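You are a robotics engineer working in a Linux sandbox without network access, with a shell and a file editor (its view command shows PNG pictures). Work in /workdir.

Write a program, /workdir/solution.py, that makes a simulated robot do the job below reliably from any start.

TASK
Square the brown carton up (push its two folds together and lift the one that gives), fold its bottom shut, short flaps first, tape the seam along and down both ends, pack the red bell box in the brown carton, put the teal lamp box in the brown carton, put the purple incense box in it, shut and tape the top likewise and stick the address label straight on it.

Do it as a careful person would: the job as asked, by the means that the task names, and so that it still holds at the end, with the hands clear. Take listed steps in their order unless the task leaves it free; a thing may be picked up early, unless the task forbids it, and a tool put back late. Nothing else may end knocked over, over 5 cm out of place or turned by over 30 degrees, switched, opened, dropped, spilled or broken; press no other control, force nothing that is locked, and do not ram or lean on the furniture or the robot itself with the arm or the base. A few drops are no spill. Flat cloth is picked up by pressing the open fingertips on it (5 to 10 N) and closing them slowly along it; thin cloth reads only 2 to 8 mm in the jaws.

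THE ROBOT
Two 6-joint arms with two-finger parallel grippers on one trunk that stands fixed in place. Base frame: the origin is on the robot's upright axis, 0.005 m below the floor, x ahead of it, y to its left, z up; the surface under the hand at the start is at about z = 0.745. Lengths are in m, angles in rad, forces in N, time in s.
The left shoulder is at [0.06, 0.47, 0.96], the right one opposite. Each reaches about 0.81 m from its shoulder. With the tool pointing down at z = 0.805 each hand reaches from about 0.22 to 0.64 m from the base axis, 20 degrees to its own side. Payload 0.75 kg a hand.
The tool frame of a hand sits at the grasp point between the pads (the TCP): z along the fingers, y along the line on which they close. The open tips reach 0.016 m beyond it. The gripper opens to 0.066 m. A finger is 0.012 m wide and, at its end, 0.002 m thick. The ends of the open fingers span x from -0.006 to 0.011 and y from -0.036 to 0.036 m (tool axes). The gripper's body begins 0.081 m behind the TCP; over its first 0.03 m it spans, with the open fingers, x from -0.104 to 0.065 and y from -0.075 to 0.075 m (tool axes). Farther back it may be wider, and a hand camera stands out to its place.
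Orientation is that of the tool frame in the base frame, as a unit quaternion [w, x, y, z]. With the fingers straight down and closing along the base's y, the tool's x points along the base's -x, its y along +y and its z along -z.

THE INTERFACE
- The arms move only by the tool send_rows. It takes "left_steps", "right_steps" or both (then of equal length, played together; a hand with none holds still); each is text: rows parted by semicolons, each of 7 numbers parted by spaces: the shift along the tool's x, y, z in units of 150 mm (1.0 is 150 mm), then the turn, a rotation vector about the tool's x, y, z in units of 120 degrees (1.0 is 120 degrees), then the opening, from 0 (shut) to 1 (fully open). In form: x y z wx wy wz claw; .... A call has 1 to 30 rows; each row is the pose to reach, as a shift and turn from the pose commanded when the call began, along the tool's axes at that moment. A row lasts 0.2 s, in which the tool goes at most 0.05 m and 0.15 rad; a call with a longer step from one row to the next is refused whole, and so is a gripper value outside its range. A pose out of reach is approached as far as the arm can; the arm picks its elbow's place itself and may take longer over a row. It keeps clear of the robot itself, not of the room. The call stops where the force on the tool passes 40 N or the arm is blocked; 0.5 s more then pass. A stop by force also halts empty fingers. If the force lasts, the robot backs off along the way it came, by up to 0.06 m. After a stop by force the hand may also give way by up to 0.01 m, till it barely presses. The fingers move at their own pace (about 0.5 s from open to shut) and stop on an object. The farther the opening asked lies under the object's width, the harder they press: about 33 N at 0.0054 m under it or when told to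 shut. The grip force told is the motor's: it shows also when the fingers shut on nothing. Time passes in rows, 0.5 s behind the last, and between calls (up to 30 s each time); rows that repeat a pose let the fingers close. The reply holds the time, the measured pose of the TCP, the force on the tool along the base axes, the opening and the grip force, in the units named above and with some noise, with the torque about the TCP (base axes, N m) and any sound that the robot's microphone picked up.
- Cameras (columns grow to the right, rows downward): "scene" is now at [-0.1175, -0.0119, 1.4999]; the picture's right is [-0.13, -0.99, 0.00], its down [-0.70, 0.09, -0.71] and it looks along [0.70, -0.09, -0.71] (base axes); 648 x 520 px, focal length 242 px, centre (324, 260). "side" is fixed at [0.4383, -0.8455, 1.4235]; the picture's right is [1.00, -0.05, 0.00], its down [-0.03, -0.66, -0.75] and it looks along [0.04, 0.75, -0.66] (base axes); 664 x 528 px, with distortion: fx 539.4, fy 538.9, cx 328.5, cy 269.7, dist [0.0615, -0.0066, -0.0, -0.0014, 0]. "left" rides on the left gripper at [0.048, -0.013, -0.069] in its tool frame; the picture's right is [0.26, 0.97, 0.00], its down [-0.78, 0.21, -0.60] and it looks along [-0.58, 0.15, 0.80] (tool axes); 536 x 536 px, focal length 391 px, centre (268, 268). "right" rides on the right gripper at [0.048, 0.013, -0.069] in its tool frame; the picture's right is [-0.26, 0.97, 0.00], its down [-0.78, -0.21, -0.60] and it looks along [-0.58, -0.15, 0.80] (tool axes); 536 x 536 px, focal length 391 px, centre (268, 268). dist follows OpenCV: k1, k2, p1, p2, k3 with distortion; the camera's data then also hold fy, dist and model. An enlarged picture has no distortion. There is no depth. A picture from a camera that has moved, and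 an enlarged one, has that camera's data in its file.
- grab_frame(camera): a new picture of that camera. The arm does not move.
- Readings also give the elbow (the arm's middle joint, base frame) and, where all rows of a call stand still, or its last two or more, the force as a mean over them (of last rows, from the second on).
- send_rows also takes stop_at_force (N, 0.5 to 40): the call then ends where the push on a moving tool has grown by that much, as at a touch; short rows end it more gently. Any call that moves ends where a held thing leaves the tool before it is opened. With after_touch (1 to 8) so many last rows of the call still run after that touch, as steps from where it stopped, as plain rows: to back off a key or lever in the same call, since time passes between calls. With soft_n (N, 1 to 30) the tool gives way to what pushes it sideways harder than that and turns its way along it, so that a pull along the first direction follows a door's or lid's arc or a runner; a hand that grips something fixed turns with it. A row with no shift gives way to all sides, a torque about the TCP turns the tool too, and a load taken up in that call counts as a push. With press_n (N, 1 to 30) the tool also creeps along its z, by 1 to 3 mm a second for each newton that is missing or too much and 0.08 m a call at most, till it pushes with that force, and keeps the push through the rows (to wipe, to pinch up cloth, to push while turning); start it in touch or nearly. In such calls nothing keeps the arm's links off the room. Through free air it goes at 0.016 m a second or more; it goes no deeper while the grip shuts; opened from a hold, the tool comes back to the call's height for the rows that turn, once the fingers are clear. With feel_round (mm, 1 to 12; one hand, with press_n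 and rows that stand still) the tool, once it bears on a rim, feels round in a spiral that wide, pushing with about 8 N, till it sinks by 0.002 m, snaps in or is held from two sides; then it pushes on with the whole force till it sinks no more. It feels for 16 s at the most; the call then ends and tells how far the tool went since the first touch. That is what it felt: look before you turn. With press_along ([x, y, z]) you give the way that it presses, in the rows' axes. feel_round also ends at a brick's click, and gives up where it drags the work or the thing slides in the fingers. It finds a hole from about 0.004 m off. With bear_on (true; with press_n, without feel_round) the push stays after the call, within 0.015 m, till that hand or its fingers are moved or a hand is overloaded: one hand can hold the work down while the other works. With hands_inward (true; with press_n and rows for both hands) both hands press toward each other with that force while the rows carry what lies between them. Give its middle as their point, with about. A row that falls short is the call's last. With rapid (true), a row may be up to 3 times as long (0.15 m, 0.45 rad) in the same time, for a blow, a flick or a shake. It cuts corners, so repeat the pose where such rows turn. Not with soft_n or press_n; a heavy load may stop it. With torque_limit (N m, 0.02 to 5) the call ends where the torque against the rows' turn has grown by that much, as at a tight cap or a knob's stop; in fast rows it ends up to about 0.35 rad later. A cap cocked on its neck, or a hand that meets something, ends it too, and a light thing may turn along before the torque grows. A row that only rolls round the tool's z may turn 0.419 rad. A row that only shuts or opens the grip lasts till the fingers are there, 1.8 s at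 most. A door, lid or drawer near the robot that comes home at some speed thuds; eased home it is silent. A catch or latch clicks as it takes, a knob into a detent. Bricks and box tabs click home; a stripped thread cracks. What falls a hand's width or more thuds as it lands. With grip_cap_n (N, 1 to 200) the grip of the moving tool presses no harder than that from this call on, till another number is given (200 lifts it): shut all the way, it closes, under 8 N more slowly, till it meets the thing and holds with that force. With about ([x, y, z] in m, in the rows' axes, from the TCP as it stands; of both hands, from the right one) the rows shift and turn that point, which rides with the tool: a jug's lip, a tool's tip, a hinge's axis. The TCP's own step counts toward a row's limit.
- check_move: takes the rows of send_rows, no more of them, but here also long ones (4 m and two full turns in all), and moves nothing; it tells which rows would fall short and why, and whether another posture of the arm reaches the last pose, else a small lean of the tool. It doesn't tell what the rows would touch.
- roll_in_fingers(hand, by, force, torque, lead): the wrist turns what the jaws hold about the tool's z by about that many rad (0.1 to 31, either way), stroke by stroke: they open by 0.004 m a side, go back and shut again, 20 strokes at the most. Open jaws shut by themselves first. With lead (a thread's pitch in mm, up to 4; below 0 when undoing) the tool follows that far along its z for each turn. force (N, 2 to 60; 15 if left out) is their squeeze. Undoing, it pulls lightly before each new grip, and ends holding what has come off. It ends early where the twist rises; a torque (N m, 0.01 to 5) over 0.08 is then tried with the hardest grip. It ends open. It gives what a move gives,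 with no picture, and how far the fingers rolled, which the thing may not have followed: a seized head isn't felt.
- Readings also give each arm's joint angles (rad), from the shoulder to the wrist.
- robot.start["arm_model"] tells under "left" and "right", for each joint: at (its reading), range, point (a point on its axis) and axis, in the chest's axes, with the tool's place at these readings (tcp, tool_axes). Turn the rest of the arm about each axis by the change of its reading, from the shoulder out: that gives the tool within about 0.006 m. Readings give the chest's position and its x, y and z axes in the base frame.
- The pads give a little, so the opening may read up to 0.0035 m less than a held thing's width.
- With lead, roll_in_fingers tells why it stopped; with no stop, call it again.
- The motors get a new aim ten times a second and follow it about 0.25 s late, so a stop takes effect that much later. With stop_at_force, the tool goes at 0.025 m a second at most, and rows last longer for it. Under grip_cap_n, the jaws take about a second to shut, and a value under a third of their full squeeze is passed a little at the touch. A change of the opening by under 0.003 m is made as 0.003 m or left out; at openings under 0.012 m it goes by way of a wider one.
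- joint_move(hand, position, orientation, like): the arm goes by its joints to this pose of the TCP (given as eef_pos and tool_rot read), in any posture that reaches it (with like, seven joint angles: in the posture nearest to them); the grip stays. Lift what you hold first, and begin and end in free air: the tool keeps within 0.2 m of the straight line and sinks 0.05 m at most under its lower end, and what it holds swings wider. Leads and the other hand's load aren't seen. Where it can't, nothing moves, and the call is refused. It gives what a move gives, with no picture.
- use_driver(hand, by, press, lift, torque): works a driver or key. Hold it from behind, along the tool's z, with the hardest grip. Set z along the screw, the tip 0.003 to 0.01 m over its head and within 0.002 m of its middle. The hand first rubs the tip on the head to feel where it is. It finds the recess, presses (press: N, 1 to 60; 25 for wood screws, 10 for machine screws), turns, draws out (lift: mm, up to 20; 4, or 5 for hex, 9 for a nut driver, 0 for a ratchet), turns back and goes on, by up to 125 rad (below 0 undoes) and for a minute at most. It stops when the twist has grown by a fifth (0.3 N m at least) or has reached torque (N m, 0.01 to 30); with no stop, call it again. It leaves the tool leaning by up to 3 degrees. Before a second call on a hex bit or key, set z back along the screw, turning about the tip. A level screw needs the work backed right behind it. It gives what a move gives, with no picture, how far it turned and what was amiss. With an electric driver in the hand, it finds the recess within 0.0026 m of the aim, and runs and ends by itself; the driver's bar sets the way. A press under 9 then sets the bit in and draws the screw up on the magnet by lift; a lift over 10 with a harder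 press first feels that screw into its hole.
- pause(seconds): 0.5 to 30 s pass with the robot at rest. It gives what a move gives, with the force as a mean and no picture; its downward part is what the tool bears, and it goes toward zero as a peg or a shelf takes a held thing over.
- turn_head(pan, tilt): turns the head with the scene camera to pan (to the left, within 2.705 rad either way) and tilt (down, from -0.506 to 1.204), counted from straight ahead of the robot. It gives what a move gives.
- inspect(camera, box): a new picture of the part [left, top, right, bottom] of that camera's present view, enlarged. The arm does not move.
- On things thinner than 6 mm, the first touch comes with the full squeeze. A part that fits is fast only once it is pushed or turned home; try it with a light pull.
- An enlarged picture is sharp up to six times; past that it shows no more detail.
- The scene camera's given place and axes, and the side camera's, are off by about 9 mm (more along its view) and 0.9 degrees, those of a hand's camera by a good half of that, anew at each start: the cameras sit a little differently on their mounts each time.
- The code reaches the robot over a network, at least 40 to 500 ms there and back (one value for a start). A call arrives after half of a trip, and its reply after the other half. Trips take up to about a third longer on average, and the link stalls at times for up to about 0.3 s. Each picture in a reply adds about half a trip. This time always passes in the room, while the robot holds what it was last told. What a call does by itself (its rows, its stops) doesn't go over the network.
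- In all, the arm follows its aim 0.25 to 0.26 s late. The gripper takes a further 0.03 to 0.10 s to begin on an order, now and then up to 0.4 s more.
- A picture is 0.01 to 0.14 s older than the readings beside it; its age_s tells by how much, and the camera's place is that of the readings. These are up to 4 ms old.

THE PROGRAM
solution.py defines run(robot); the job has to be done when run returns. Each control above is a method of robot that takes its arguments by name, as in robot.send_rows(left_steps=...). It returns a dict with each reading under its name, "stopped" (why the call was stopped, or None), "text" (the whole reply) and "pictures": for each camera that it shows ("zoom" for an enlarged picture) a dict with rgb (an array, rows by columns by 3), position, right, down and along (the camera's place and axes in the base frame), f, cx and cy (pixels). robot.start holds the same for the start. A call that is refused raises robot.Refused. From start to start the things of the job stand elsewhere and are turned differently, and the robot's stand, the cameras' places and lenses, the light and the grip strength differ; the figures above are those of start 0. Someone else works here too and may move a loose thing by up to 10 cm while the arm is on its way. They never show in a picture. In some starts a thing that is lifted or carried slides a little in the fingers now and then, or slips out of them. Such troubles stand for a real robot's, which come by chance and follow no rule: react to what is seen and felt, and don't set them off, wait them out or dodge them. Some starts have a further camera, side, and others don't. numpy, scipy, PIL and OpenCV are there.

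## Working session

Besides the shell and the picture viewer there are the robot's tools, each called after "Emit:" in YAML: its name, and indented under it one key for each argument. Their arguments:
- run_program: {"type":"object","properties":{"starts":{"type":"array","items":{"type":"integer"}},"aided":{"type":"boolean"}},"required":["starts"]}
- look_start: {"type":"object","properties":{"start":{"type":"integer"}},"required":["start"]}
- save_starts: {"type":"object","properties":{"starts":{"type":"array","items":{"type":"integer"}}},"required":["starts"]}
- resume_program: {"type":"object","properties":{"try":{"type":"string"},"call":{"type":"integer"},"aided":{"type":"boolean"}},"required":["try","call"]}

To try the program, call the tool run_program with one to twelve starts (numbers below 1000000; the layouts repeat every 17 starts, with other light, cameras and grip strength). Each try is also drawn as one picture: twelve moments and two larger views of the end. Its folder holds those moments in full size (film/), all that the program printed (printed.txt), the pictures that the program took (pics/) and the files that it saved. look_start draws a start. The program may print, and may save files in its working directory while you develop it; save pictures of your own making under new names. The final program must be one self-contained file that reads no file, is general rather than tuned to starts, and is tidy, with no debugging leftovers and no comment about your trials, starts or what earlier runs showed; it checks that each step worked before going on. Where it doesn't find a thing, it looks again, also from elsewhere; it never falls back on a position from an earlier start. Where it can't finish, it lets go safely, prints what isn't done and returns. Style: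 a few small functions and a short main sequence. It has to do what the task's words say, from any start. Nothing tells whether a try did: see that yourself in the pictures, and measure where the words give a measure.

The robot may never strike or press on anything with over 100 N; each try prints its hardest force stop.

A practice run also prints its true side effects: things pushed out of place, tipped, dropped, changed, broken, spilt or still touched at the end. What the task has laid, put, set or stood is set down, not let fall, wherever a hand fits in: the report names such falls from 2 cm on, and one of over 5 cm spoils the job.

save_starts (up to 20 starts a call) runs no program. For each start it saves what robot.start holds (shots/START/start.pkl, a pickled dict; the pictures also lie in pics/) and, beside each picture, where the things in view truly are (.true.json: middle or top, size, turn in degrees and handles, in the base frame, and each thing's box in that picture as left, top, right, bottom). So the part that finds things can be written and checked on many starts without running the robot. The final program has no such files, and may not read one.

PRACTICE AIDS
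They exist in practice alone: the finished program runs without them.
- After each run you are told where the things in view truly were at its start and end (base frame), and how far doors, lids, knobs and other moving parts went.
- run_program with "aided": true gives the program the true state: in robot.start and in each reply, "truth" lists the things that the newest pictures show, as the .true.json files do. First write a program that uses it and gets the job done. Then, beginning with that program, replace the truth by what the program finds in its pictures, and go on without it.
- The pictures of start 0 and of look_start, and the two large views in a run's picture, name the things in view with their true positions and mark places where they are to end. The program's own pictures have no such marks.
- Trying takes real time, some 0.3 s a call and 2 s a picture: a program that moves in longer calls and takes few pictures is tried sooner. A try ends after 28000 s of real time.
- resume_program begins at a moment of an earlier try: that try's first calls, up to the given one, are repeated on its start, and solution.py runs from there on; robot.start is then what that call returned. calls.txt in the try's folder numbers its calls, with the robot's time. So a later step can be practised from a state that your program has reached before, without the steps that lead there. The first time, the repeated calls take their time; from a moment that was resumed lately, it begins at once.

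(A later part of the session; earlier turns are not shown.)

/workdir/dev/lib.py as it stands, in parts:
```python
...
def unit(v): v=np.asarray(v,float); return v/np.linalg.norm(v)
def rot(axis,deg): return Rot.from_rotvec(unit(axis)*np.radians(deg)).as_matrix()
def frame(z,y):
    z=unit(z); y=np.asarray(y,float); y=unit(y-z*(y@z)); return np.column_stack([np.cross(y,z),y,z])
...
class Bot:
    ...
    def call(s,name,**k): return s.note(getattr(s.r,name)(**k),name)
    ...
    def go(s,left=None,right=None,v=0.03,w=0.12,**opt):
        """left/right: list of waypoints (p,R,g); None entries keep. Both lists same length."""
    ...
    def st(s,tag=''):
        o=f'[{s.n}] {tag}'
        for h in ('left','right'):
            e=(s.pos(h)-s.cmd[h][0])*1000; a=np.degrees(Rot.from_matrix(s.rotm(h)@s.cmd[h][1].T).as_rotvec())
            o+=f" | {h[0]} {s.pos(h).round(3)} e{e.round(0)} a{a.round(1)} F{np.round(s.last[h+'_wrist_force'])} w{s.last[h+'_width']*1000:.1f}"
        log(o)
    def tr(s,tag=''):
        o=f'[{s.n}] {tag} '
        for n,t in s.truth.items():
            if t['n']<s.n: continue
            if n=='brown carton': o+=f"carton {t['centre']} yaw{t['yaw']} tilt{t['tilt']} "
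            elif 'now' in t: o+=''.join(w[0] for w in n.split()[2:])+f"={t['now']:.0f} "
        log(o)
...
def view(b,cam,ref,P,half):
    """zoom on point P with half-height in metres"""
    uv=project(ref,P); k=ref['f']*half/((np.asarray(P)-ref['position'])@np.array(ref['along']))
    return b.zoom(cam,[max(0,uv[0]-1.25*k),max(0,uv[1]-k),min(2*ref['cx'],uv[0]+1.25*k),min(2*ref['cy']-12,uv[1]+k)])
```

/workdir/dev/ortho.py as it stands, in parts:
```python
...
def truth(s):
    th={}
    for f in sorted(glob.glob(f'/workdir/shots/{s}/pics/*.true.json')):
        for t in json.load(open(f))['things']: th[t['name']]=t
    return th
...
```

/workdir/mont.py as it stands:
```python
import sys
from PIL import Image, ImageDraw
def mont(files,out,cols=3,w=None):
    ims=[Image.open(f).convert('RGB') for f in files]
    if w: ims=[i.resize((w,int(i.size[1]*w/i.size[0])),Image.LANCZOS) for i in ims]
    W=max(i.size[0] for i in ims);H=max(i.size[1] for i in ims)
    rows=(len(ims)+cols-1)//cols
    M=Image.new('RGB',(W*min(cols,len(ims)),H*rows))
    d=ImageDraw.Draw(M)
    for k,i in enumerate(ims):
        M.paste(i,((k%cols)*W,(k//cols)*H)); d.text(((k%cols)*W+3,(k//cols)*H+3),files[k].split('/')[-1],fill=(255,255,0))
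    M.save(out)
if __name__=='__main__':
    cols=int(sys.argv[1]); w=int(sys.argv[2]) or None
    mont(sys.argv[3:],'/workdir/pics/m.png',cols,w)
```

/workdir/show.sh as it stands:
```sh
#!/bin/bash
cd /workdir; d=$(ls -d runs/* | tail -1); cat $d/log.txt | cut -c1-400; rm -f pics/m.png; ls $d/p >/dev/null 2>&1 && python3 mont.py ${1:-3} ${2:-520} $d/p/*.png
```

```bash
cd /workdir; ./show.sh 2 600
```

```text
[14]  | l [ 0.404 -0.03   0.768] e[ 3. 10. -2.] a[ 1.8  0.7 -0.1] F[-12.  24.  16.] w66.2 | r [ 0.447 -0.383  0.792] e[  1. -33. -18.] a[-2.5  0.3 -1. ] F[  5. -26.  -8.] w66.2
[14]  bbf=0 fbf=0 bw=173 lbf=0 lw=7 rbf=-0 rw=7 ltf=0 ftf=0 btf=0 rtf=-0 
[15]  | l [ 0.404 -0.027  0.77 ] e[ 2. 12. -3.] a[2.  1.1 0.3] F[ 2.  6. 21.] w66.2 | r [ 0.444 -0.383  0.807] e[ -5. -14. -18.] a[-1.4  1.6 -0.1] F[ -0. -12.  -6.] w65.9
[15] (12, 0.008, 21, 0.022) bbf=0 fbf=0 bw=167 lbf=0 lw=13 rbf=-0 rw=13 ltf=0 ftf=0 btf=0 rtf=-0 
[16]  | l [ 0.41  -0.035  0.774] e[ 6. 12. -3.] a[2.1 0.7 0.4] F[-0. 12. 19.] w66.2 | r [ 0.446 -0.389  0.824] e[ -4. -14. -17.] a[-1.4  1.3 -0.2] F[  3. -11.  -5.] w65.9
[16] (18, 0.018, 27, 0.02) bbf=0 fbf=0 bw=162 lbf=0 lw=18 rbf=-0 rw=18 ltf=0 ftf=0 btf=0 rtf=-0 
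[17]  | l [ 0.414 -0.041  0.777] e[ 9. 13. -2.] a[1.8 0.4 0.5] F[ 0. 13. 17.] w65.9 | r [ 0.446 -0.394  0.843] e[ -5. -12. -17.] a[-1.2  1.5 -0.3] F[ 0. -8. -6.] w65.9
[17] (25, 0.03, 35, 0.018) bbf=0 fbf=0 bw=155 lbf=0 lw=25 rbf=-0 rw=25 ltf=0 ftf=0 btf=0 rtf=-0 
[19]  | l [ 0.417 -0.057  0.779] e[11. 12. -2.] a[ 1.1 -0.1  0.5] F[ 2. 14. 13.] w65.9 | r [ 0.449 -0.4    0.871] e[ -3. -10. -14.] a[-1.   1.3 -0.3] F[-0. -9. -3.] w65.9
[19] (35, 0.05, 44, 0.015) bbf=0 fbf=0 bw=144 lbf=0 lw=36 rbf=-0 rw=36 ltf=0 btf=0 rtf=-0 
[20]  | l [ 0.419 -0.074  0.781] e[11.  9. -2.] a[ 0.9 -0.5  0.7] F[-2. 12. 10.] w65.9 | r [ 0.45  -0.404  0.894] e[ -2.  -9. -13.] a[-0.8  1.4 -0.3] F[ 0. -6. -2.] w65.9
[20] (45, 0.07, 53, 0.012) bbf=0 fbf=0 bw=134 lbf=0 lw=46 rbf=-0 rw=46 ltf=0 btf=0 rtf=-0 
[21]  | l [ 0.418 -0.086  0.781] e[ 8.  8. -3.] a[ 0.8 -0.3  0.8] F[-3. 12. 10.] w65.9 | r [ 0.45  -0.4    0.912] e[ -1. -10. -13.] a[-0.8  1.2 -0.4] F[-0. -6. -1.] w65.9
[21] (54, 0.085, 60, 0.012) bbf=0 fbf=0 bw=125 lbf=0 lw=55 rbf=-0 rw=55 ltf=0 btf=0 rtf=-0 
[24]  | l [ 0.413 -0.09   0.781] e[ 3.  4. -3.] a[ 0.6 -0.   0.4] F[-4.  7.  8.] w65.9 | r [ 0.452 -0.406  0.912] e[-2. -2. -5.] a[-0.6  0.5  0.1] F[-6. -0.  1.] w65.9
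[24]  carton [0.426, -0.209, 0.748] yaw-83.0 tilt1 bbf=0 bw=127 lbf=0 lw=53 rbf=-0 rw=53 ltf=0 ftf=0 btf=0 rtf=-0 
[25]  | l [ 0.413 -0.09   0.781] e[ 3.  4. -3.] a[ 0.6 -0.   0.4] F[-5.  8.  9.] w65.5 | r [ 0.452 -0.419  0.904] e[-4.  1. -5.] a[-0.3  0.9  0.2] F[-11.   0.   1.] w65.9
[25]  carton [0.426, -0.209, 0.749] yaw-83.0 tilt1 bbf=0 bw=132 lbf=0 lw=48 rbf=-0 rw=48 ltf=0 ftf=0 btf=0 rtf=-0 
[26]  | l [ 0.412 -0.09   0.781] e[ 2.  3. -3.] a[ 0.6 -0.   0.4] F[-5.  7. 10.] w65.5 | r [ 0.453 -0.434  0.896] e[-5.  0. -4.] a[-0.1  1.   0.1] F[-12.   1.   1.] w65.9
[26]  carton [0.426, -0.21, 0.752] yaw-83.0 tilt3 bbf=0 bw=142 lbf=0 lw=38 rbf=-0 rw=38 ltf=0 ftf=0 btf=0 rtf=-0 
[27]  | l [ 0.412 -0.091  0.781] e[ 1.  3. -3.] a[0.6 0.  0.2] F[-5.  7.  9.] w65.5 | r [ 0.455 -0.447  0.889] e[-5.  2. -4.] a[0.1 0.9 0.1] F[-11.   1.   1.] w65.9
[27]  carton [0.425, -0.21, 0.747] yaw-83.0 tilt0 fbf=0 bw=164 lbf=0 lw=16 rw=16 ltf=0 ftf=0 btf=0 rtf=-0 
[28]  carton [0.425, -0.21, 0.747] yaw-83.0 tilt0 bbf=0 fbf=0 bw=164 lbf=0 lw=16 rw=16 ltf=0 ftf=0 btf=0 
[29]  carton [0.425, -0.21, 0.747] yaw-83.0 tilt0 bbf=0 fbf=0 bw=164 lbf=0 lw=16 rw=16 ltf=0 ftf=0 btf=0 
[30]  carton [0.425, -0.21, 0.747] yaw-83.0 tilt0 bbf=0 fbf=0 bw=164 lbf=0 lw=16 rw=16 ltf=0 ftf=0 btf=0 
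```

View /workdir/pics/m.png

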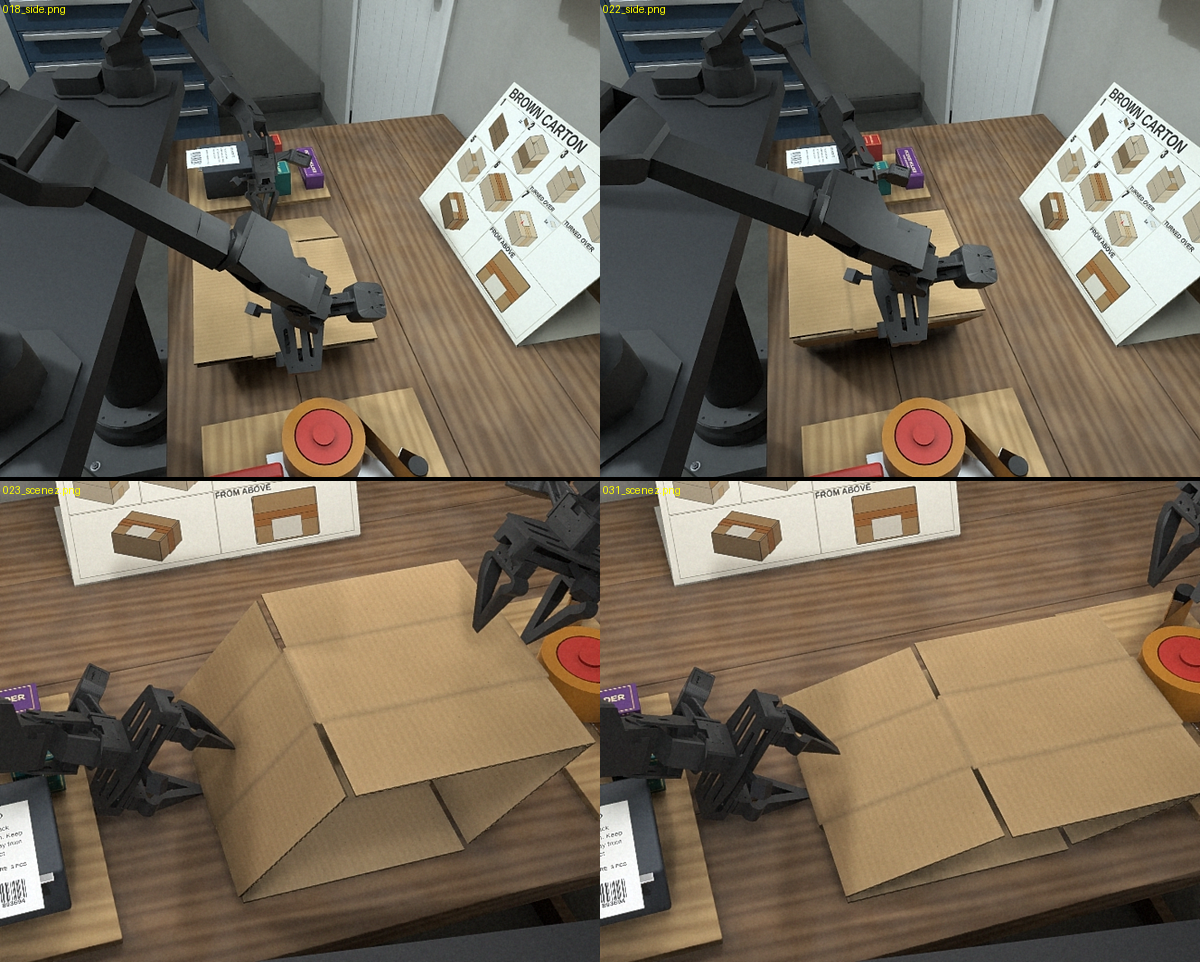

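```bash
cd /workdir
cat > solution.py <<'EOF'
import sys; sys.path.insert(0,'/workdir/dev')
from lib import *
def run(robot):
    b=Bot(robot,('015_start0',21))
    S=pickle.load(open('/workdir/shots/0/start.pkl','rb'))['pictures']
    Rz=rot(Z,8); v=Rz@X; u=-Rz@Y
    L=np.array([0.411,-0.122,.745])-0.12*u+0.085*u
    def RR(a): return rot(v,a)@frame(-Z,-u)
    def atr(p,a): return (p-RR(a)@[0.003,-0.033,0.016],RR(a),1)
    def pose(th,sq,top=None):
        t=np.radians(th); l=L+(0.036-0.057/np.tan(np.radians(top or th)))*u
        F=l+(0.24+0.17*np.cos(t))*u+0.17*np.sin(t)*Z
        return atr(F-sq*unit(F-l)+(0.012 if th<90 and not top else 0.006)*Z,25)
    at=55
    for top in (90,105,120):
        r=b.go(right=[pose(t,.012) for t in range(at,top+1,5)],v=0.008); b.st(); b.tr(top)
        if top==120: view(b,'scene',S['scene'],L+0.1*u+0.08*Z,0.25)
        for d in (10,20,30,40):
            b.go(right=[pose(top-d,-.002,top)],v=0.008); b.tr(top-d)
        at=top-40
    for i in range(2): b.call('pause',seconds=5); b.tr()
    view(b,'scene',S['scene'],L+0.1*u+0.08*Z,0.25)
EOF
```

```text
(no output)
```

Emit:
resume_program:
  try: "015_start0"
  call: 21
  aided: true

```text
start 0: the program ran to its end; ended at 74 s after 19 calls; force stops 0; side effects: none; picture: runs/016_start0/film.png
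truly, at the start (base frame, m): brown carton middle [0.411, -0.132, 0.747], turned -82.0 degrees; red bell box middle [0.431, 0.189, 0.794], turned -82.0 degrees; brown carton inside top [0.367, -0.138, 0.833], turned -82.0 degrees; teal lamp box middle [0.445, 0.09, 0.787], turned -82.0 degrees; purple incense box middle [0.522, 0.151, 0.775], turned -82.0 degrees; address label middle [0.3, 0.12, 0.832], turned -82.0 degrees; label feeder middle [0.325, 0.124, 0.794], turned -82.0 degrees; order board middle [0.394, 0.133, 0.751], turned -82.0 degrees; brown carton back bottom flap middle [0.342, -0.313, 0.756], turned to 0.0 degrees (shut 90.0, open 0.0); brown carton front bottom flap middle [0.318, -0.145, 0.747], turned to 0.0 degrees (shut 90.0, open 0.0); brown carton back wall middle [0.435, -0.3, 0.756], turned to 178.0 degrees (shut 90.0, open 0.0); brown carton left bottom flap middle [0.317, -0.11, 0.753], turned to 0.0 degrees (shut 90.0, open 0.0); brown carton left wall middle [0.406, -0.097, 0.753], turned to 2.0 degrees (shut 90.0, open 0.0); brown carton right bottom flap middle [0.351, -0.348, 0.75], turned to -0.0 degrees (shut 90.0, open 0.0); brown carton right wall middle [0.44, -0.335, 0.75], turned to 2.0 degrees (shut 90.0, open 0.0); brown carton left top flap middle [0.495, -0.085, 0.753], turned to 0.0 degrees (shut 90.0, open 0.0)
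truly, at the end (base frame, m): brown carton middle [0.428, -0.209, 0.747], turned -83.0 degrees; red bell box middle [0.431, 0.189, 0.794], turned -82.0 degrees; brown carton inside top [0.384, -0.214, 0.833], turned -83.0 degrees; teal lamp box middle [0.445, 0.09, 0.787], turned -82.0 degrees; purple incense box middle [0.522, 0.151, 0.775], turned -82.0 degrees; address label middle [0.3, 0.12, 0.832], turned -82.0 degrees; brown carton left wall middle [0.423, -0.166, 0.786], turned to 25.1 degrees (shut 90.0, open 0.0); brown carton left top flap middle [0.512, -0.155, 0.786], turned to 0.0 degrees (shut 90.0, open 0.0); brown carton back wall middle [0.446, -0.362, 0.822], turned to 154.9 degrees (shut 90.0, open 0.0); brown carton left bottom flap middle [0.334, -0.176, 0.786], turned to 0.0 degrees (shut 90.0, open 0.0); brown carton front top flap middle [0.521, -0.198, 0.747], turned to 0.0 degrees (shut 90.0, open 0.0); brown carton back top flap middle [0.539, -0.351, 0.822], turned to 0.0 degrees (shut 90.0, open 0.0); brown carton back bottom flap middle [0.353, -0.373, 0.822], turned to 0.0 degrees (shut 90.0, open 0.0); brown carton right wall middle [0.451, -0.406, 0.783], turned to 25.1 degrees (shut 90.0, open 0.0); brown carton front bottom flap middle [0.335, -0.22, 0.747], turned to 0.0 degrees (shut 90.0, open 0.0); brown carton right top flap middle [0.54, -0.395, 0.783], turned to -0.0 degrees (shut 90.0, open 0.0)
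truly, parts that move: brown carton back bottom flap turns from 90 (shut) to 0 (open) degrees: 0 at the start, 0 to 0 on the way, 0 at the end; brown carton front bottom flap turns from 90 (shut) to 0 (open) degrees: 0 at the start, 0 to 0 on the way, 0 at the end; brown carton back wall turns from 90 (shut) to 0 (open) degrees: 178 at the start, 88.3 to 178 on the way, 154.9 at the end; brown carton left bottom flap turns from 90 (shut) to 0 (open) degrees: 0 at the start, 0 to 0 on the way, 0 at the end; brown carton left wall turns from 90 (shut) to 0 (open) degrees: 2 at the start, 2 to 91.7 on the way, 25.1 at the end; brown carton right bottom flap turns from 90 (shut) to 0 (open) degrees: -0 at the start, -0 to -0 on the way, -0 at the end; brown carton right wall turns from 90 (shut) to 0 (open) degrees: 2 at the start, 2 to 91.7 on the way, 25.1 at the end; brown carton left top flap turns from 90 (shut) to 0 (open) degrees: 0 at the start, 0 to 0 on the way, 0 at the end
```

```bash
cd /workdir; ./show.sh 2 500
```

```text
[22]  | l [ 0.423 -0.083  0.78 ] e[13. 11. -4.] a[0.4 0.2 1.3] F[-2. 15.  9.] w64.8 | r [ 0.446 -0.333  0.942] e[ 3. -6. -0.] a[-0.3 -0.1 -0.2] F[ 3. -4.  8.] w65.9
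[22] 90 bbf=0 fbf=0 bw=88 lbf=0 lw=92 rbf=-0 rw=92 ltf=0 ftf=0 btf=0 rtf=-0 
[23] 80 bbf=0 fbf=0 bw=108 lbf=0 lw=72 rbf=-0 rw=72 ltf=0 ftf=0 btf=0 rtf=-0 
[24] 70 bbf=0 fbf=0 bw=155 lbf=0 lw=25 rbf=-0 rw=25 ltf=0 ftf=0 btf=0 rtf=-0 
[25] 60 bbf=0 fbf=0 bw=155 lbf=0 lw=25 rbf=-0 rw=25 ltf=0 ftf=0 btf=0 rtf=-0 
[26] 50 bbf=0 bw=155 lbf=0 lw=25 rbf=-0 rw=25 ltf=0 ftf=0 btf=0 rtf=-0 
[27]  | l [ 0.423 -0.083  0.78 ] e[13. 11. -3.] a[0.4 0.1 1.3] F[-2. 14. 12.] w65.1 | r [ 0.438 -0.301  0.928] e[-1. -1. -8.] a[-0.5  1.2  0.4] F[8. 0. 2.] w65.9
[27] 105 bbf=0 fbf=0 bw=155 lbf=0 lw=25 rbf=-0 rw=25 ltf=0 ftf=0 btf=0 rtf=-0 
[28] 95 bbf=0 fbf=0 bw=155 lbf=0 lw=25 rbf=-0 rw=25 ltf=0 ftf=0 btf=0 rtf=-0 
[29] 85 bbf=0 fbf=0 bw=155 lbf=0 lw=25 rbf=-0 rw=25 ltf=0 ftf=0 btf=0 rtf=-0 
[30] 75 bbf=0 fbf=0 bw=155 lbf=0 lw=25 rbf=-0 rw=25 ltf=0 ftf=0 btf=0 rtf=-0 
[31] 65 bbf=0 fbf=0 bw=155 lbf=0 lw=25 rbf=-0 rw=25 ltf=0 ftf=0 btf=0 rtf=-0 
[32]  | l [ 0.423 -0.083  0.78 ] e[13. 11. -3.] a[0.4 0.1 1.3] F[-2. 13. 12.] w65.1 | r [ 0.435 -0.278  0.917] e[-1. -1. -1.] a[-0.3  0.   0.4] F[ 1. -1.  5.] w65.9
[32] 120 bbf=0 fbf=0 bw=155 lbf=0 lw=25 rbf=-0 rw=25 ltf=0 ftf=0 btf=0 rtf=-0 
[34] 110 carton [0.428, -0.209, 0.747] yaw-83.0 tilt0 bbf=0 fbf=0 bw=155 lbf=0 lw=25 rbf=-0 rw=25 ltf=0 ftf=0 btf=0 
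[35] 100 carton [0.428, -0.209, 0.747] yaw-83.0 tilt0 bbf=0 fbf=0 bw=155 lbf=0 lw=25 rw=25 ltf=0 ftf=0 btf=0 rtf=-0 
[36] 90 carton [0.428, -0.209, 0.747] yaw-83.0 tilt0 bbf=0 fbf=0 bw=155 lbf=0 lw=25 rw=25 ltf=0 ftf=0 btf=0 rtf=-0 
[37] 80 carton [0.428, -0.209, 0.747] yaw-83.0 tilt0 bbf=0 fbf=0 bw=155 lbf=0 lw=25 rw=25 ltf=0 ftf=0 btf=0 rtf=-0 
[38]  carton [0.428, -0.209, 0.747] yaw-83.0 tilt0 bbf=0 fbf=0 bw=155 lbf=0 lw=25 rw=25 ltf=0 ftf=0 btf=0 rtf=-0 
[39]  carton [0.428, -0.209, 0.747] yaw-83.0 tilt0 bbf=0 fbf=0 bw=155 lbf=0 lw=25 rw=25 ltf=0 ftf=0 btf=0 rtf=-0 
```

View /workdir/pics/m.png

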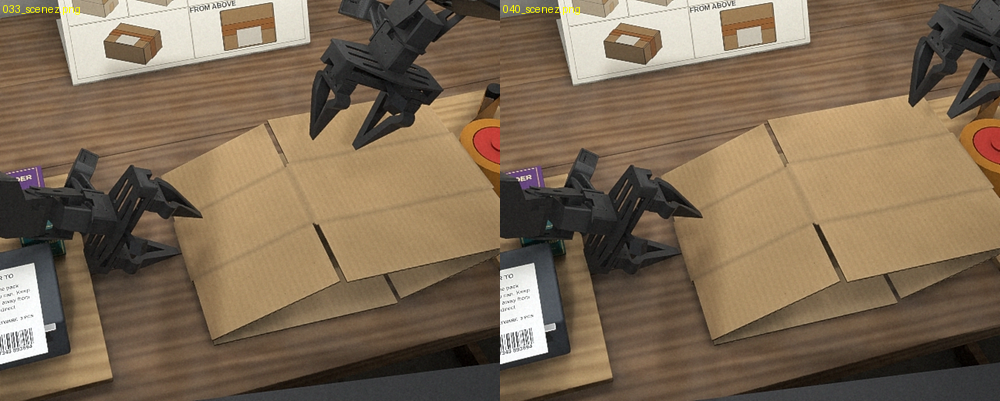

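```bash
cd /workdir; cat > solution.py <<'EOF'
import sys; sys.path.insert(0,'/workdir/dev')
from lib import *
def run(robot):
    b=Bot(robot,('016_start0',22))
    S=pickle.load(open('/workdir/shots/0/start.pkl','rb'))['pictures']
    Rz=rot(Z,8); v=Rz@X; u=-Rz@Y
    L=np.array([0.411,-0.122,.745])-0.12*u+0.085*u
    def RR(a): return rot(v,a)@frame(-Z,-u)
    def atr(p,a): return (p-RR(a)@[0.003,-0.033,0.016],RR(a),1)
    def pose(th,sq,top=None,dz=0,a=25):
        t=np.radians(th); l=L+(0.036-0.057/np.tan(np.radians(top or th)))*u
        F=l+(0.24+0.17*np.cos(t))*u+0.17*np.sin(t)*Z
        return atr(F-sq*unit(F-l)+(0.006+dz)*Z,a)
    for at,top in ((90,105),(105,120),(120,130)):
        r=b.go(right=[pose(t,.012,dz=-.006) for t in range(at,top+1,5)],v=0.008); b.st(); b.tr(top)
    view(b,'scene',S['scene'],L+0.1*u+0.08*Z,0.25)
    for t in range(120,20,-10):
        b.go(right=[pose(t,-.002,top,-0.018,35)],v=0.006,w=0.05); b.st(); b.tr(t)
        if t==80: view(b,'scene',S['scene'],L+0.1*u+0.08*Z,0.25)
    for i in range(2): b.call('pause',seconds=5); b.tr()
    view(b,'scene',S['scene'],L+0.1*u+0.08*Z,0.25)
EOF
```

```text
(no output)
```

Emit:
resume_program:
  try: "016_start0"
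  call: 22
  aided: true

```text
start 0: the program ran to its end; ended at 66 s after 18 calls; force stops 1, the hardest at 40 N; side effects: none; picture: runs/017_start0/film.png
truly, at the start (base frame, m): brown carton middle [0.411, -0.132, 0.747], turned -82.0 degrees; red bell box middle [0.431, 0.189, 0.794], turned -82.0 degrees; brown carton inside top [0.367, -0.138, 0.833], turned -82.0 degrees; teal lamp box middle [0.445, 0.09, 0.787], turned -82.0 degrees; purple incense box middle [0.522, 0.151, 0.775], turned -82.0 degrees; address label middle [0.3, 0.12, 0.832], turned -82.0 degrees; label feeder middle [0.325, 0.124, 0.794], turned -82.0 degrees; order board middle [0.394, 0.133, 0.751], turned -82.0 degrees; brown carton back bottom flap middle [0.342, -0.313, 0.756], turned to 0.0 degrees (shut 90.0, open 0.0); brown carton front bottom flap middle [0.318, -0.145, 0.747], turned to 0.0 degrees (shut 90.0, open 0.0); brown carton back wall middle [0.435, -0.3, 0.756], turned to 178.0 degrees (shut 90.0, open 0.0); brown carton left bottom flap middle [0.317, -0.11, 0.753], turned to 0.0 degrees (shut 90.0, open 0.0); brown carton left wall middle [0.406, -0.097, 0.753], turned to 2.0 degrees (shut 90.0, open 0.0); brown carton right bottom flap middle [0.351, -0.348, 0.75], turned to -0.0 degrees (shut 90.0, open 0.0); brown carton right wall middle [0.44, -0.335, 0.75], turned to 2.0 degrees (shut 90.0, open 0.0); brown carton left top flap middle [0.495, -0.085, 0.753], turned to 0.0 degrees (shut 90.0, open 0.0)
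truly, at the end (base frame, m): brown carton middle [0.435, -0.281, 0.747], turned -82.0 degrees; red bell box middle [0.431, 0.189, 0.794], turned -82.0 degrees; brown carton inside top [0.391, -0.287, 0.833], turned -82.0 degrees; teal lamp box middle [0.445, 0.09, 0.787], turned -82.0 degrees; purple incense box middle [0.522, 0.151, 0.775], turned -82.0 degrees; address label middle [0.3, 0.12, 0.832], turned -82.0 degrees; red tape gun middle [0.454, -0.555, 0.786], turned 8.0 degrees; brown carton right wall middle [0.46, -0.466, 0.802], turned to 40.0 degrees (shut 90.0, open 0.0); tape gun board middle [0.49, -0.55, 0.751], turned -82.0 degrees; brown carton right top flap middle [0.549, -0.453, 0.802], turned to 0.7 degrees (shut 90.0, open 0.0); brown carton back wall middle [0.453, -0.41, 0.86], turned to 140.0 degrees (shut 90.0, open 0.0); brown carton right bottom flap middle [0.371, -0.477, 0.802], turned to -0.0 degrees (shut 90.0, open 0.0); brown carton left wall middle [0.428, -0.225, 0.805], turned to 40.0 degrees (shut 90.0, open 0.0); brown carton back top flap middle [0.546, -0.397, 0.86], turned to 0.0 degrees (shut 90.0, open 0.0); brown carton left top flap middle [0.517, -0.213, 0.805], turned to -0.0 degrees (shut 90.0, open 0.0); brown carton back bottom flap middle [0.36, -0.422, 0.86], turned to 0.0 degrees (shut 90.0, open 0.0)
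truly, parts that move: brown carton back bottom flap turns from 90 (shut) to 0 (open) degrees: 0 at the start, 0 to 0 on the way, 0 at the end; brown carton front bottom flap turns from 90 (shut) to 0 (open) degrees: 0 at the start, 0 to 0 on the way, 0 at the end; brown carton back wall turns from 90 (shut) to 0 (open) degrees: 178 at the start, 45 to 178 on the way, 140 at the end; brown carton left bottom flap turns from 90 (shut) to 0 (open) degrees: 0 at the start, 0 to 0 on the way, -0 at the end; brown carton left wall turns from 90 (shut) to 0 (open) degrees: 2 at the start, 2 to 135 on the way, 40 at the end; brown carton right bottom flap turns from 90 (shut) to 0 (open) degrees: -0 at the start, -0 to -0 on the way, -0 at the end; brown carton right wall turns from 90 (shut) to 0 (open) degrees: 2 at the start, 2 to 135 on the way, 40 at the end; brown carton left top flap turns from 90 (shut) to 0 (open) degrees: 0 at the start, 0 to 0 on the way, -0 at the end
```

```bash
cd /workdir; ./show.sh 3 450
```

```text
[23]  | l [ 0.423 -0.083  0.78 ] e[13. 11. -3.] a[0.5 0.1 1.3] F[-3. 14. 11.] w64.8 | r [ 0.44  -0.302  0.934] e[ 1. -2.  4.] a[ 0.1 -0.7  0.1] F[ 4. -2. 10.] w65.5
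[23] 105 carton [0.435, -0.259, 0.747] yaw-83.0 tilt0 bbf=0 fbf=0 bw=71 lbf=0 lw=109 rbf=-0 rw=109 ltf=0 btf=0 rtf=-0 
[24]  | l [ 0.423 -0.083  0.78 ] e[13. 11. -3.] a[0.5 0.1 1.3] F[-2. 13. 12.] w64.8 | r [ 0.436 -0.277  0.914] e[0. 0. 1.] a[ 0.  -0.2  0.2] F[-0. -1.  8.] w65.9
[24] 120 carton [0.436, -0.275, 0.75] yaw-84.0 tilt2 bbf=0 fbf=0 bw=54 lbf=0 lw=126 rbf=-0 rw=126 ltf=0 btf=0 rtf=-0 
[25]  | l [ 0.423 -0.083  0.78 ] e[13. 11. -3.] a[0.5 0.1 1.4] F[-1. 13.  8.] w64.8 | r [ 0.436 -0.272  0.901] e[ 2. -4.  6.] a[-0.1 -0.3 -0.3] F[ 4. -5. 21.] w65.5
[25] 130 carton [0.437, -0.287, 0.754] yaw-84.0 tilt4 bbf=0 fbf=0 bw=45 lbf=0 lw=135 rbf=-0 rw=135 ltf=0 btf=0 rtf=-0 
[27]  | l [ 0.423 -0.083  0.78 ] e[13. 11. -3.] a[0.4 0.3 1.4] F[-2. 16. 12.] w65.1 | r [ 0.439 -0.304  0.912] e[-1.  3. -2.] a[-0.1  0.1  0.1] F[1. 2. 3.] w65.9
[27] 120 carton [0.441, -0.303, 0.747] yaw-84.0 tilt0 bbf=0 fbf=0 bw=53 lbf=-0 lw=127 rbf=-0 rw=127 ltf=-0 btf=0 rtf=-0 
[28]  | l [ 0.423 -0.083  0.78 ] e[13. 11. -3.] a[0.4 0.2 1.4] F[-1. 14. 12.] w65.1 | r [ 0.44  -0.331  0.918] e[-4.  2. -9.] a[0.1 1.4 0.1] F[-6.  3. -1.] w65.5
[28] 110 carton [0.441, -0.321, 0.747] yaw-84.0 tilt0 bbf=0 fbf=0 bw=56 lbf=-0 lw=124 rbf=-0 rw=124 ltf=-0 btf=0 rtf=-0 
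[29]  | l [ 0.423 -0.083  0.78 ] e[13. 11. -3.] a[0.4 0.2 1.4] F[-1. 14. 10.] w65.1 | r [ 0.444 -0.358  0.925] e[-4.  5. -9.] a[0.4 1.7 0.1] F[-4.  4. -0.] w65.1
[29] 100 carton [0.443, -0.335, 0.747] yaw-84.0 tilt0 bbf=0 fbf=0 bw=61 lbf=-0 lw=119 rbf=-0 rw=119 ltf=-0 btf=0 rtf=-0 
[30]  | l [ 0.423 -0.083  0.781] e[13. 11. -3.] a[0.4 0.1 1.2] F[-1. 12. 10.] w65.1 | r [ 0.446 -0.382  0.934] e[-6. 10. -3.] a[1.2 1.5 0. ] F[-5.  5.  7.] w64.4
[30] 90 carton [0.444, -0.337, 0.747] yaw-84.0 tilt0 bbf=0 bw=69 lbf=-0 lw=111 rbf=-0 rw=111 ltf=-0 btf=0 rtf=-0 
[31]  | l [ 0.423 -0.083  0.781] e[13. 11. -3.] a[0.4 0.1 1.2] F[ 0. 10. 10.] w65.1 | r [ 0.452 -0.412  0.941] e[-4.  9.  8.] a[ 0.9  0.3 -0.6] F[-16.   5.  15.] w64.0
[31] 80 carton [0.446, -0.339, 0.747] yaw-84.0 tilt0 bbf=0 bw=79 lbf=-0 lw=101 rbf=-0 rw=101 ltf=-0 btf=0 rtf=-0 
[33]  | l [ 0.423 -0.083  0.78 ] e[13. 11. -3.] a[ 0.4 -0.   1.3] F[ 0. 10.  8.] w65.1 | r [ 0.46  -0.445  0.944] e[-0.  4. 18.] a[ 0.6 -0.9 -1.2] F[-20.   2.  24.] w63.6
[33] 70 carton [0.446, -0.34, 0.747] yaw-84.0 tilt0 bbf=0 bw=90 lbf=-0 lw=90 rbf=-0 rw=90 ltf=-0 btf=0 rtf=-0 
[34]  | l [ 0.423 -0.083  0.78 ] e[13. 10. -3.] a[ 0.4 -0.   1.3] F[ 0. 11. 10.] w65.5 | r [ 0.464 -0.481  0.939] e[ 0. -6. 26.] a[-0.5 -2.  -2. ] F[-21.  -4.  32.] w64.0
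[34] 60 carton [0.447, -0.339, 0.747] yaw-84.0 tilt0 bbf=0 bw=104 lbf=-0 lw=76 rbf=-0 rw=76 ltf=-0 btf=0 rtf=0 
[35] send_rows: stopped in row 4 (right hand): the force on the tool passed its limit at 40 N (the readings are from after the stop); the commanded pose is now the measured one []
[35]  | l [ 0.423 -0.083  0.781] e[13. 11. -3.] a[0.4 0.2 1.5] F[-3.  4.  4.] w65.1 | r [ 0.466 -0.495  0.936] e[0. 0. 0.] a[0. 0. 0.] F[-2. -3.  3.] w65.9
[35] 50 carton [0.447, -0.339, 0.747] yaw-84.0 tilt0 bbf=0 bw=109 lbf=-0 lw=71 rbf=-0 rw=71 ltf=-0 btf=0 rtf=1 
[36]  | l [ 0.423 -0.083  0.781] e[13. 11. -3.] a[0.4 0.3 1.5] F[-3.  3.  3.] w65.1 | r [ 0.469 -0.516  0.88 ] e[-1.  5.  6.] a[ 0.1 -0.6  0.4] F[-10.   3.   3.] w65.9
[36] 40 carton [0.436, -0.283, 0.747] yaw-82.0 tilt0 bbf=0 bw=141 lbf=-0 lw=39 rbf=-0 rw=39 ltf=-0 btf=0 rtf=1 
[37]  | l [ 0.423 -0.083  0.781] e[13. 11. -3.] a[0.4 0.3 1.5] F[-2.  4.  3.] w65.1 | r [ 0.471 -0.531  0.855] e[-1.  6.  5.] a[ 0.  -0.5  0.4] F[-11.   5.   2.] w65.9
[37] 30 carton [0.435, -0.281, 0.747] yaw-82.0 tilt0 bbf=0 bw=140 lbf=-0 lw=40 rbf=-0 rw=40 ltf=-0 btf=0 rtf=1 
[38]  carton [0.435, -0.281, 0.747] yaw-82.0 tilt0 bbf=0 bw=140 lbf=-0 lw=40 rbf=-0 rw=40 ltf=-0 btf=0 rtf=1 
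[39]  carton [0.435, -0.281, 0.747] yaw-82.0 tilt0 bbf=0 bw=140 lbf=-0 lw=40 rbf=-0 rw=40 ltf=-0 btf=0 rtf=1 
```

View /workdir/pics/m.png

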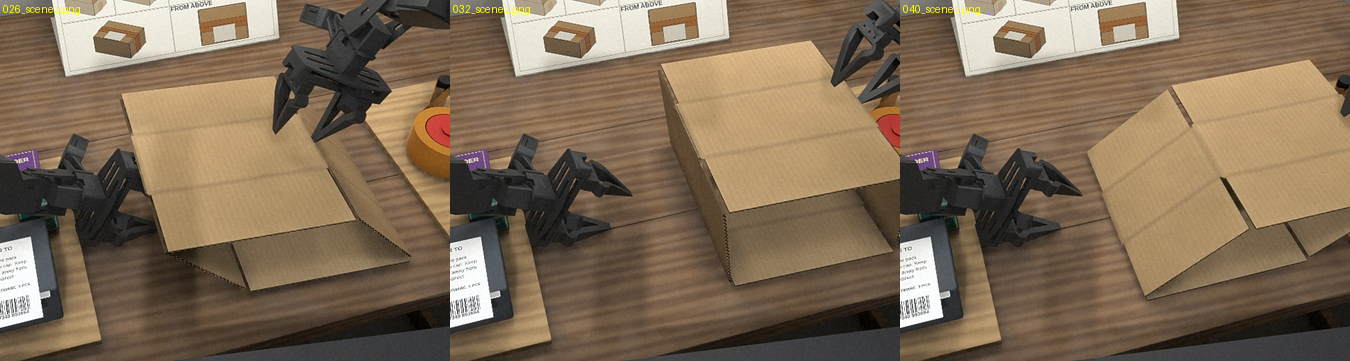

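```bash
cd /workdir; cat > solution.py <<'EOF'
import sys; sys.path.insert(0,'/workdir/dev')
from lib import *
def run(robot):
    b=Bot(robot,('017_start0',25))
    S=pickle.load(open('/workdir/shots/0/start.pkl','rb'))['pictures']
    Rz=rot(Z,6); v=Rz@X; u=-Rz@Y
    def RR(a): return rot(v,a)@frame(-Z,-u)
    def atr(p,a): return (p-RR(a)@[0.003,-0.033,0.016],RR(a),1)
    L=np.array([0.437,-0.287,.745])-0.12*u
    for th in range(128,30,-8):
        t=np.radians(th); F=L+(0.24+0.17*np.cos(t))*u+0.17*np.sin(t)*Z
        b.go(right=[atr(F+0.002*u+(0.006 if th>100 else -0.004)*Z,35)],v=0.006,w=0.05); b.st(); b.tr(th)
        if b.truth['brown carton left wall']['now']>th+20: break
    for i in range(2): b.call('pause',seconds=5); b.tr()
EOF
```

```text
(no output)
```

Emit:
resume_program:
  try: "017_start0"
  call: 25
  aided: true

```text
start 0: the program ran to its end; ended at 67 s after 15 calls; force stops 0; side effects: carton back is still touched; picture: runs/018_start0/film.png
truly, at the start (base frame, m): brown carton middle [0.411, -0.132, 0.747], turned -82.0 degrees; red bell box middle [0.431, 0.189, 0.794], turned -82.0 degrees; brown carton inside top [0.367, -0.138, 0.833], turned -82.0 degrees; teal lamp box middle [0.445, 0.09, 0.787], turned -82.0 degrees; purple incense box middle [0.522, 0.151, 0.775], turned -82.0 degrees; address label middle [0.3, 0.12, 0.832], turned -82.0 degrees; label feeder middle [0.325, 0.124, 0.794], turned -82.0 degrees; order board middle [0.394, 0.133, 0.751], turned -82.0 degrees; brown carton back bottom flap middle [0.342, -0.313, 0.756], turned to 0.0 degrees (shut 90.0, open 0.0); brown carton front bottom flap middle [0.318, -0.145, 0.747], turned to 0.0 degrees (shut 90.0, open 0.0); brown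 carton back wall middle [0.435, -0.3, 0.756], turned to 178.0 degrees (shut 90.0, open 0.0); brown carton left bottom flap middle [0.317, -0.11, 0.753], turned to 0.0 degrees (shut 90.0, open 0.0); brown carton left wall middle [0.406, -0.097, 0.753], turned to 2.0 degrees (shut 90.0, open 0.0); brown carton right bottom flap middle [0.351, -0.348, 0.75], turned to -0.0 degrees (shut 90.0, open 0.0); brown carton right wall middle [0.44, -0.335, 0.75], turned to 2.0 degrees (shut 90.0, open 0.0); brown carton left top flap middle [0.495, -0.085, 0.753], turned to 0.0 degrees (shut 90.0, open 0.0)
truly, at the end (base frame, m): brown carton middle [0.438, -0.273, 0.747], turned -84.0 degrees; red bell box middle [0.431, 0.189, 0.794], turned -82.0 degrees; brown carton inside top [0.393, -0.278, 0.833], turned -84.0 degrees; teal lamp box middle [0.445, 0.09, 0.787], turned -82.0 degrees; purple incense box middle [0.522, 0.151, 0.775], turned -82.0 degrees; address label middle [0.3, 0.12, 0.832], turned -82.0 degrees; red tape gun middle [0.454, -0.555, 0.786], turned 8.0 degrees; brown carton right wall middle [0.455, -0.452, 0.81], turned to 47.1 degrees (shut 90.0, open 0.0); tape gun board middle [0.49, -0.55, 0.751], turned -82.0 degrees; brown carton left wall middle [0.431, -0.21, 0.812], turned to 47.1 degrees (shut 90.0, open 0.0); brown carton right top flap middle [0.545, -0.443, 0.809], turned to -0.0 degrees (shut 90.0, open 0.0); brown carton right bottom flap middle [0.366, -0.46, 0.809], turned to -0.0 degrees (shut 90.0, open 0.0); brown carton back wall middle [0.449, -0.388, 0.875], turned to 132.9 degrees (shut 90.0, open 0.0); brown carton left top flap middle [0.521, -0.201, 0.812], turned to 0.0 degrees (shut 90.0, open 0.0); brown carton left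 bottom flap middle [0.342, -0.219, 0.812], turned to 0.0 degrees (shut 90.0, open 0.0); brown carton back top flap middle [0.542, -0.379, 0.875], turned to 0.0 degrees (shut 90.0, open 0.0)
truly, parts that move: brown carton back bottom flap turns from 90 (shut) to 0 (open) degrees: 0 at the start, 0 to 0 on the way, 0 at the end; brown carton front bottom flap turns from 90 (shut) to 0 (open) degrees: 0 at the start, 0 to 0 on the way, 0 at the end; brown carton back wall turns from 90 (shut) to 0 (open) degrees: 178 at the start, 45 to 178 on the way, 132.9 at the end; brown carton left bottom flap turns from 90 (shut) to 0 (open) degrees: 0 at the start, 0 to 0 on the way, 0 at the end; brown carton left wall turns from 90 (shut) to 0 (open) degrees: 2 at the start, 2 to 135 on the way, 47.1 at the end; brown carton right bottom flap turns from 90 (shut) to 0 (open) degrees: -0 at the start, -0 to -0 on the way, -0 at the end; brown carton right wall turns from 90 (shut) to 0 (open) degrees: 2 at the start, 2 to 135 on the way, 47.1 at the end; brown carton left top flap turns from 90 (shut) to 0 (open) degrees: 0 at the start, 0 to 0 on the way, 0 at the end
```

```bash
cd /workdir; ./show.sh 3 450 | sed 's/| l [^|]*//'
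```

```text
[26]  | r [ 0.44  -0.287  0.912] e[-0. -0. -5.] a[-0.7  0.4  0.2] F[2. 1. 1.] w65.9
[26] 128 carton [0.439, -0.286, 0.747] yaw-84.0 tilt0 bbf=0 fbf=0 bw=53 lbf=0 lw=127 rbf=-0 rw=127 ltf=0 btf=0 rtf=-0 
[27]  | r [ 0.438 -0.303  0.915] e[ -4.   2. -15.] a[-0.3  2.4  0.1] F[-1.  3. -4.] w65.5
[27] 120 carton [0.438, -0.297, 0.747] yaw-84.0 tilt0 bbf=0 fbf=0 bw=55 lbf=0 lw=125 rbf=-0 rw=125 ltf=0 btf=0 rtf=-0 
[28]  | r [ 0.44  -0.324  0.927] e[ -4.   3. -14.] a[-0.   2.2 -0. ] F[-1.  3. -3.] w65.5
[28] 112 carton [0.438, -0.297, 0.747] yaw-84.0 tilt0 bbf=0 fbf=0 bw=63 lbf=0 lw=117 rbf=-0 rw=117 ltf=0 btf=0 rtf=-0 
[29]  | r [ 0.442 -0.346  0.936] e[ -5.   4. -12.] a[0.1 2.  0. ] F[-1.  3. -2.] w65.5
[29] 104 carton [0.438, -0.297, 0.747] yaw-84.0 tilt0 bbf=0 fbf=0 bw=71 lbf=0 lw=109 rbf=-0 rw=109 ltf=0 btf=0 rtf=-0 
[30]  | r [ 0.444 -0.364  0.94 ] e[-5.  9. -2.] a[ 0.7  1.4 -0.1] F[-8.  4.  9.] w64.4
[30] 96 carton [0.438, -0.297, 0.747] yaw-84.0 tilt0 bbf=0 bw=77 lbf=0 lw=103 rbf=-0 rw=103 ltf=0 btf=0 rtf=-0 
[31]  | r [ 0.448 -0.392  0.944] e[-3.  4.  1.] a[ 0.2  0.5 -0.3] F[-12.   2.   7.] w65.1
[31] 88 carton [0.439, -0.297, 0.747] yaw-84.0 tilt0 bbf=0 bw=87 lbf=0 lw=93 rbf=-0 rw=93 ltf=0 btf=0 rtf=-0 
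[32]  | r [ 0.451 -0.417  0.944] e[-3.  2.  3.] a[-0.1  0.4 -0.5] F[-13.   0.   8.] w65.1
[32] 80 carton [0.439, -0.297, 0.747] yaw-84.0 tilt0 bbf=0 bw=96 lbf=0 lw=84 rbf=-0 rw=84 ltf=0 btf=0 rtf=-0 
[33]  | r [ 0.454 -0.444  0.938] e[-2. -1.  4.] a[-0.3  0.3 -0.9] F[-14.  -0.  10.] w65.1
[33] 72 carton [0.439, -0.297, 0.747] yaw-84.0 tilt0 bbf=0 bw=105 lbf=0 lw=75 rbf=-0 rw=75 ltf=0 btf=0 rtf=-0 
[34]  | r [ 0.457 -0.463  0.923] e[-2.  2. -3.] a[-0.3  0.7 -0.2] F[-12.   3.   1.] w65.9
[34] 64 carton [0.438, -0.278, 0.747] yaw-84.0 tilt0 bbf=0 bw=119 lbf=0 lw=61 rbf=-0 rw=61 ltf=0 btf=0 rtf=-0 
[35]  | r [ 0.458 -0.483  0.91 ] e[-3.  2. -3.] a[-0.1  0.8 -0.1] F[-12.   4.  -0.] w65.9
[35] 56 carton [0.438, -0.278, 0.747] yaw-84.0 tilt0 bbf=0 bw=126 lbf=0 lw=54 rbf=-0 rw=54 ltf=0 btf=0 rtf=-0 
[36]  | r [ 0.46  -0.5    0.896] e[-3.  4. -4.] a[ 0.  1. -0.] F[-11.   5.   1.] w65.9
[36] 48 carton [0.438, -0.278, 0.747] yaw-84.0 tilt0 bbf=0 bw=126 lbf=0 lw=54 rbf=-0 rw=54 ltf=0 btf=0 rtf=-0 
[37]  | r [ 0.46  -0.516  0.878] e[-4.  4. -4.] a[0.  1.1 0.1] F[-11.   4.   2.] w65.9
[37] 40 carton [0.438, -0.278, 0.747] yaw-84.0 tilt0 bbf=0 bw=126 lbf=0 lw=54 rbf=-0 rw=54 ltf=0 btf=0 rtf=-0 
[38]  | r [ 0.461 -0.53   0.862] e[-5.  3. -2.] a[ 0.  1. -0.] F[-11.   5.   4.] w65.9
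[38] 32 carton [0.438, -0.273, 0.747] yaw-84.0 tilt0 bbf=0 bw=133 lbf=0 lw=47 rbf=-0 rw=47 ltf=0 btf=0 rtf=-0 
[39]  carton [0.438, -0.273, 0.747] yaw-84.0 tilt0 bbf=0 bw=133 lbf=0 lw=47 rbf=-0 rw=47 ltf=0 btf=0 rtf=-0 
[40]  carton [0.438, -0.273, 0.747] yaw-84.0 tilt0 bbf=0 bw=133 lbf=0 lw=47 rbf=-0 rw=47 ltf=0 btf=0 rtf=-0 
```

```bash
cd /workdir; cat > solution.py <<'EOF'
import sys; sys.path.insert(0,'/workdir/dev')
from lib import *
def run(robot):
    b=Bot(robot,('017_start0',25))
    S=pickle.load(open('/workdir/shots/0/start.pkl','rb'))['pictures']
    Rz=rot(Z,6); v=Rz@X; u=-Rz@Y
    def RR(a): return rot(v,a)@frame(-Z,-u)
    def atr(p,a): return (p-RR(a)@[0.003,-0.033,0.016],RR(a),1)
    L=np.array([0.437,-0.287,.745])-0.12*u
    for th in range(128,30,-6):
        t=np.radians(th); F=L+(0.24+0.17*np.cos(t))*u+0.17*np.sin(t)*Z
        b.go(right=[atr(F+0.002*u+(0.012+(128-th)*0.0004)*Z,35)],v=0.006,w=0.05); b.st(); b.tr(th)
        if abs(b.truth['brown carton left wall']['now']-th)>20: break
    b.go(right=[(b.cmd['right'][0]+0.05*Z,)])
    for i in range(3): b.call('pause',seconds=5); b.tr()
EOF
```

```text
(no output)
```

Emit:
resume_program:
  try: "017_start0"
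  call: 25
  aided: true

```text
start 0: the program ran to its end; ended at 73 s after 18 calls; force stops 0; side effects: none; picture: runs/019_start0/film.png
truly, at the start (base frame, m): brown carton middle [0.411, -0.132, 0.747], turned -82.0 degrees; red bell box middle [0.431, 0.189, 0.794], turned -82.0 degrees; brown carton inside top [0.367, -0.138, 0.833], turned -82.0 degrees; teal lamp box middle [0.445, 0.09, 0.787], turned -82.0 degrees; purple incense box middle [0.522, 0.151, 0.775], turned -82.0 degrees; address label middle [0.3, 0.12, 0.832], turned -82.0 degrees; label feeder middle [0.325, 0.124, 0.794], turned -82.0 degrees; order board middle [0.394, 0.133, 0.751], turned -82.0 degrees; brown carton back bottom flap middle [0.342, -0.313, 0.756], turned to 0.0 degrees (shut 90.0, open 0.0); brown carton front bottom flap middle [0.318, -0.145, 0.747], turned to 0.0 degrees (shut 90.0, open 0.0); brown carton back wall middle [0.435, -0.3, 0.756], turned to 178.0 degrees (shut 90.0, open 0.0); brown carton left bottom flap middle [0.317, -0.11, 0.753], turned to 0.0 degrees (shut 90.0, open 0.0); brown carton left wall middle [0.406, -0.097, 0.753], turned to 2.0 degrees (shut 90.0, open 0.0); brown carton right bottom flap middle [0.351, -0.348, 0.75], turned to -0.0 degrees (shut 90.0, open 0.0); brown carton right wall middle [0.44, -0.335, 0.75], turned to 2.0 degrees (shut 90.0, open 0.0); brown carton left top flap middle [0.495, -0.085, 0.753], turned to 0.0 degrees (shut 90.0, open 0.0)
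truly, at the end (base frame, m): brown carton middle [0.438, -0.287, 0.747], turned -84.0 degrees; red bell box middle [0.431, 0.189, 0.794], turned -82.0 degrees; teal lamp box middle [0.445, 0.09, 0.787], turned -82.0 degrees; purple incense box middle [0.522, 0.151, 0.775], turned -82.0 degrees; address label middle [0.3, 0.12, 0.832], turned -82.0 degrees; brown carton left wall middle [0.427, -0.188, 0.831], turned to 74.8 degrees (shut 90.0, open 0.0); brown carton left top flap middle [0.517, -0.179, 0.831], turned to 0.0 degrees (shut 90.0, open 0.0); brown carton left bottom flap middle [0.338, -0.197, 0.831], turned to 0.0 degrees (shut 90.0, open 0.0); brown carton right wall middle [0.453, -0.43, 0.83], turned to 74.8 degrees (shut 90.0, open 0.0); brown carton back wall middle [0.442, -0.331, 0.914], turned to 105.2 degrees (shut 90.0, open 0.0); brown carton right top flap middle [0.542, -0.421, 0.83], turned to -0.0 degrees (shut 90.0, open 0.0); brown carton right bottom flap middle [0.363, -0.439, 0.83], turned to -0.0 degrees (shut 90.0, open 0.0); brown carton back top flap middle [0.536, -0.321, 0.914], turned to 0.0 degrees (shut 90.0, open 0.0); brown carton back bottom flap middle [0.349, -0.341, 0.914], turned to 0.0 degrees (shut 90.0, open 0.0); red tape gun middle [0.454, -0.555, 0.786], turned 8.0 degrees; order board middle [0.394, 0.133, 0.751], turned -82.0 degrees
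truly, parts that move: brown carton back bottom flap turns from 90 (shut) to 0 (open) degrees: 0 at the start, 0 to 0 on the way, 0 at the end; brown carton front bottom flap turns from 90 (shut) to 0 (open) degrees: 0 at the start, 0 to 0 on the way, 0 at the end; brown carton back wall turns from 90 (shut) to 0 (open) degrees: 178 at the start, 45 to 178 on the way, 105.2 at the end; brown carton left bottom flap turns from 90 (shut) to 0 (open) degrees: 0 at the start, 0 to 0 on the way, 0 at the end; brown carton left wall turns from 90 (shut) to 0 (open) degrees: 2 at the start, 2 to 135 on the way, 74.8 at the end; brown carton right bottom flap turns from 90 (shut) to 0 (open) degrees: -0 at the start, -0 to -0 on the way, -0 at the end; brown carton right wall turns from 90 (shut) to 0 (open) degrees: 2 at the start, 2 to 135 on the way, 74.8 at the end; brown carton left top flap turns from 90 (shut) to 0 (open) degrees: 0 at the start, 0 to 0 on the way, 0 at the end
```

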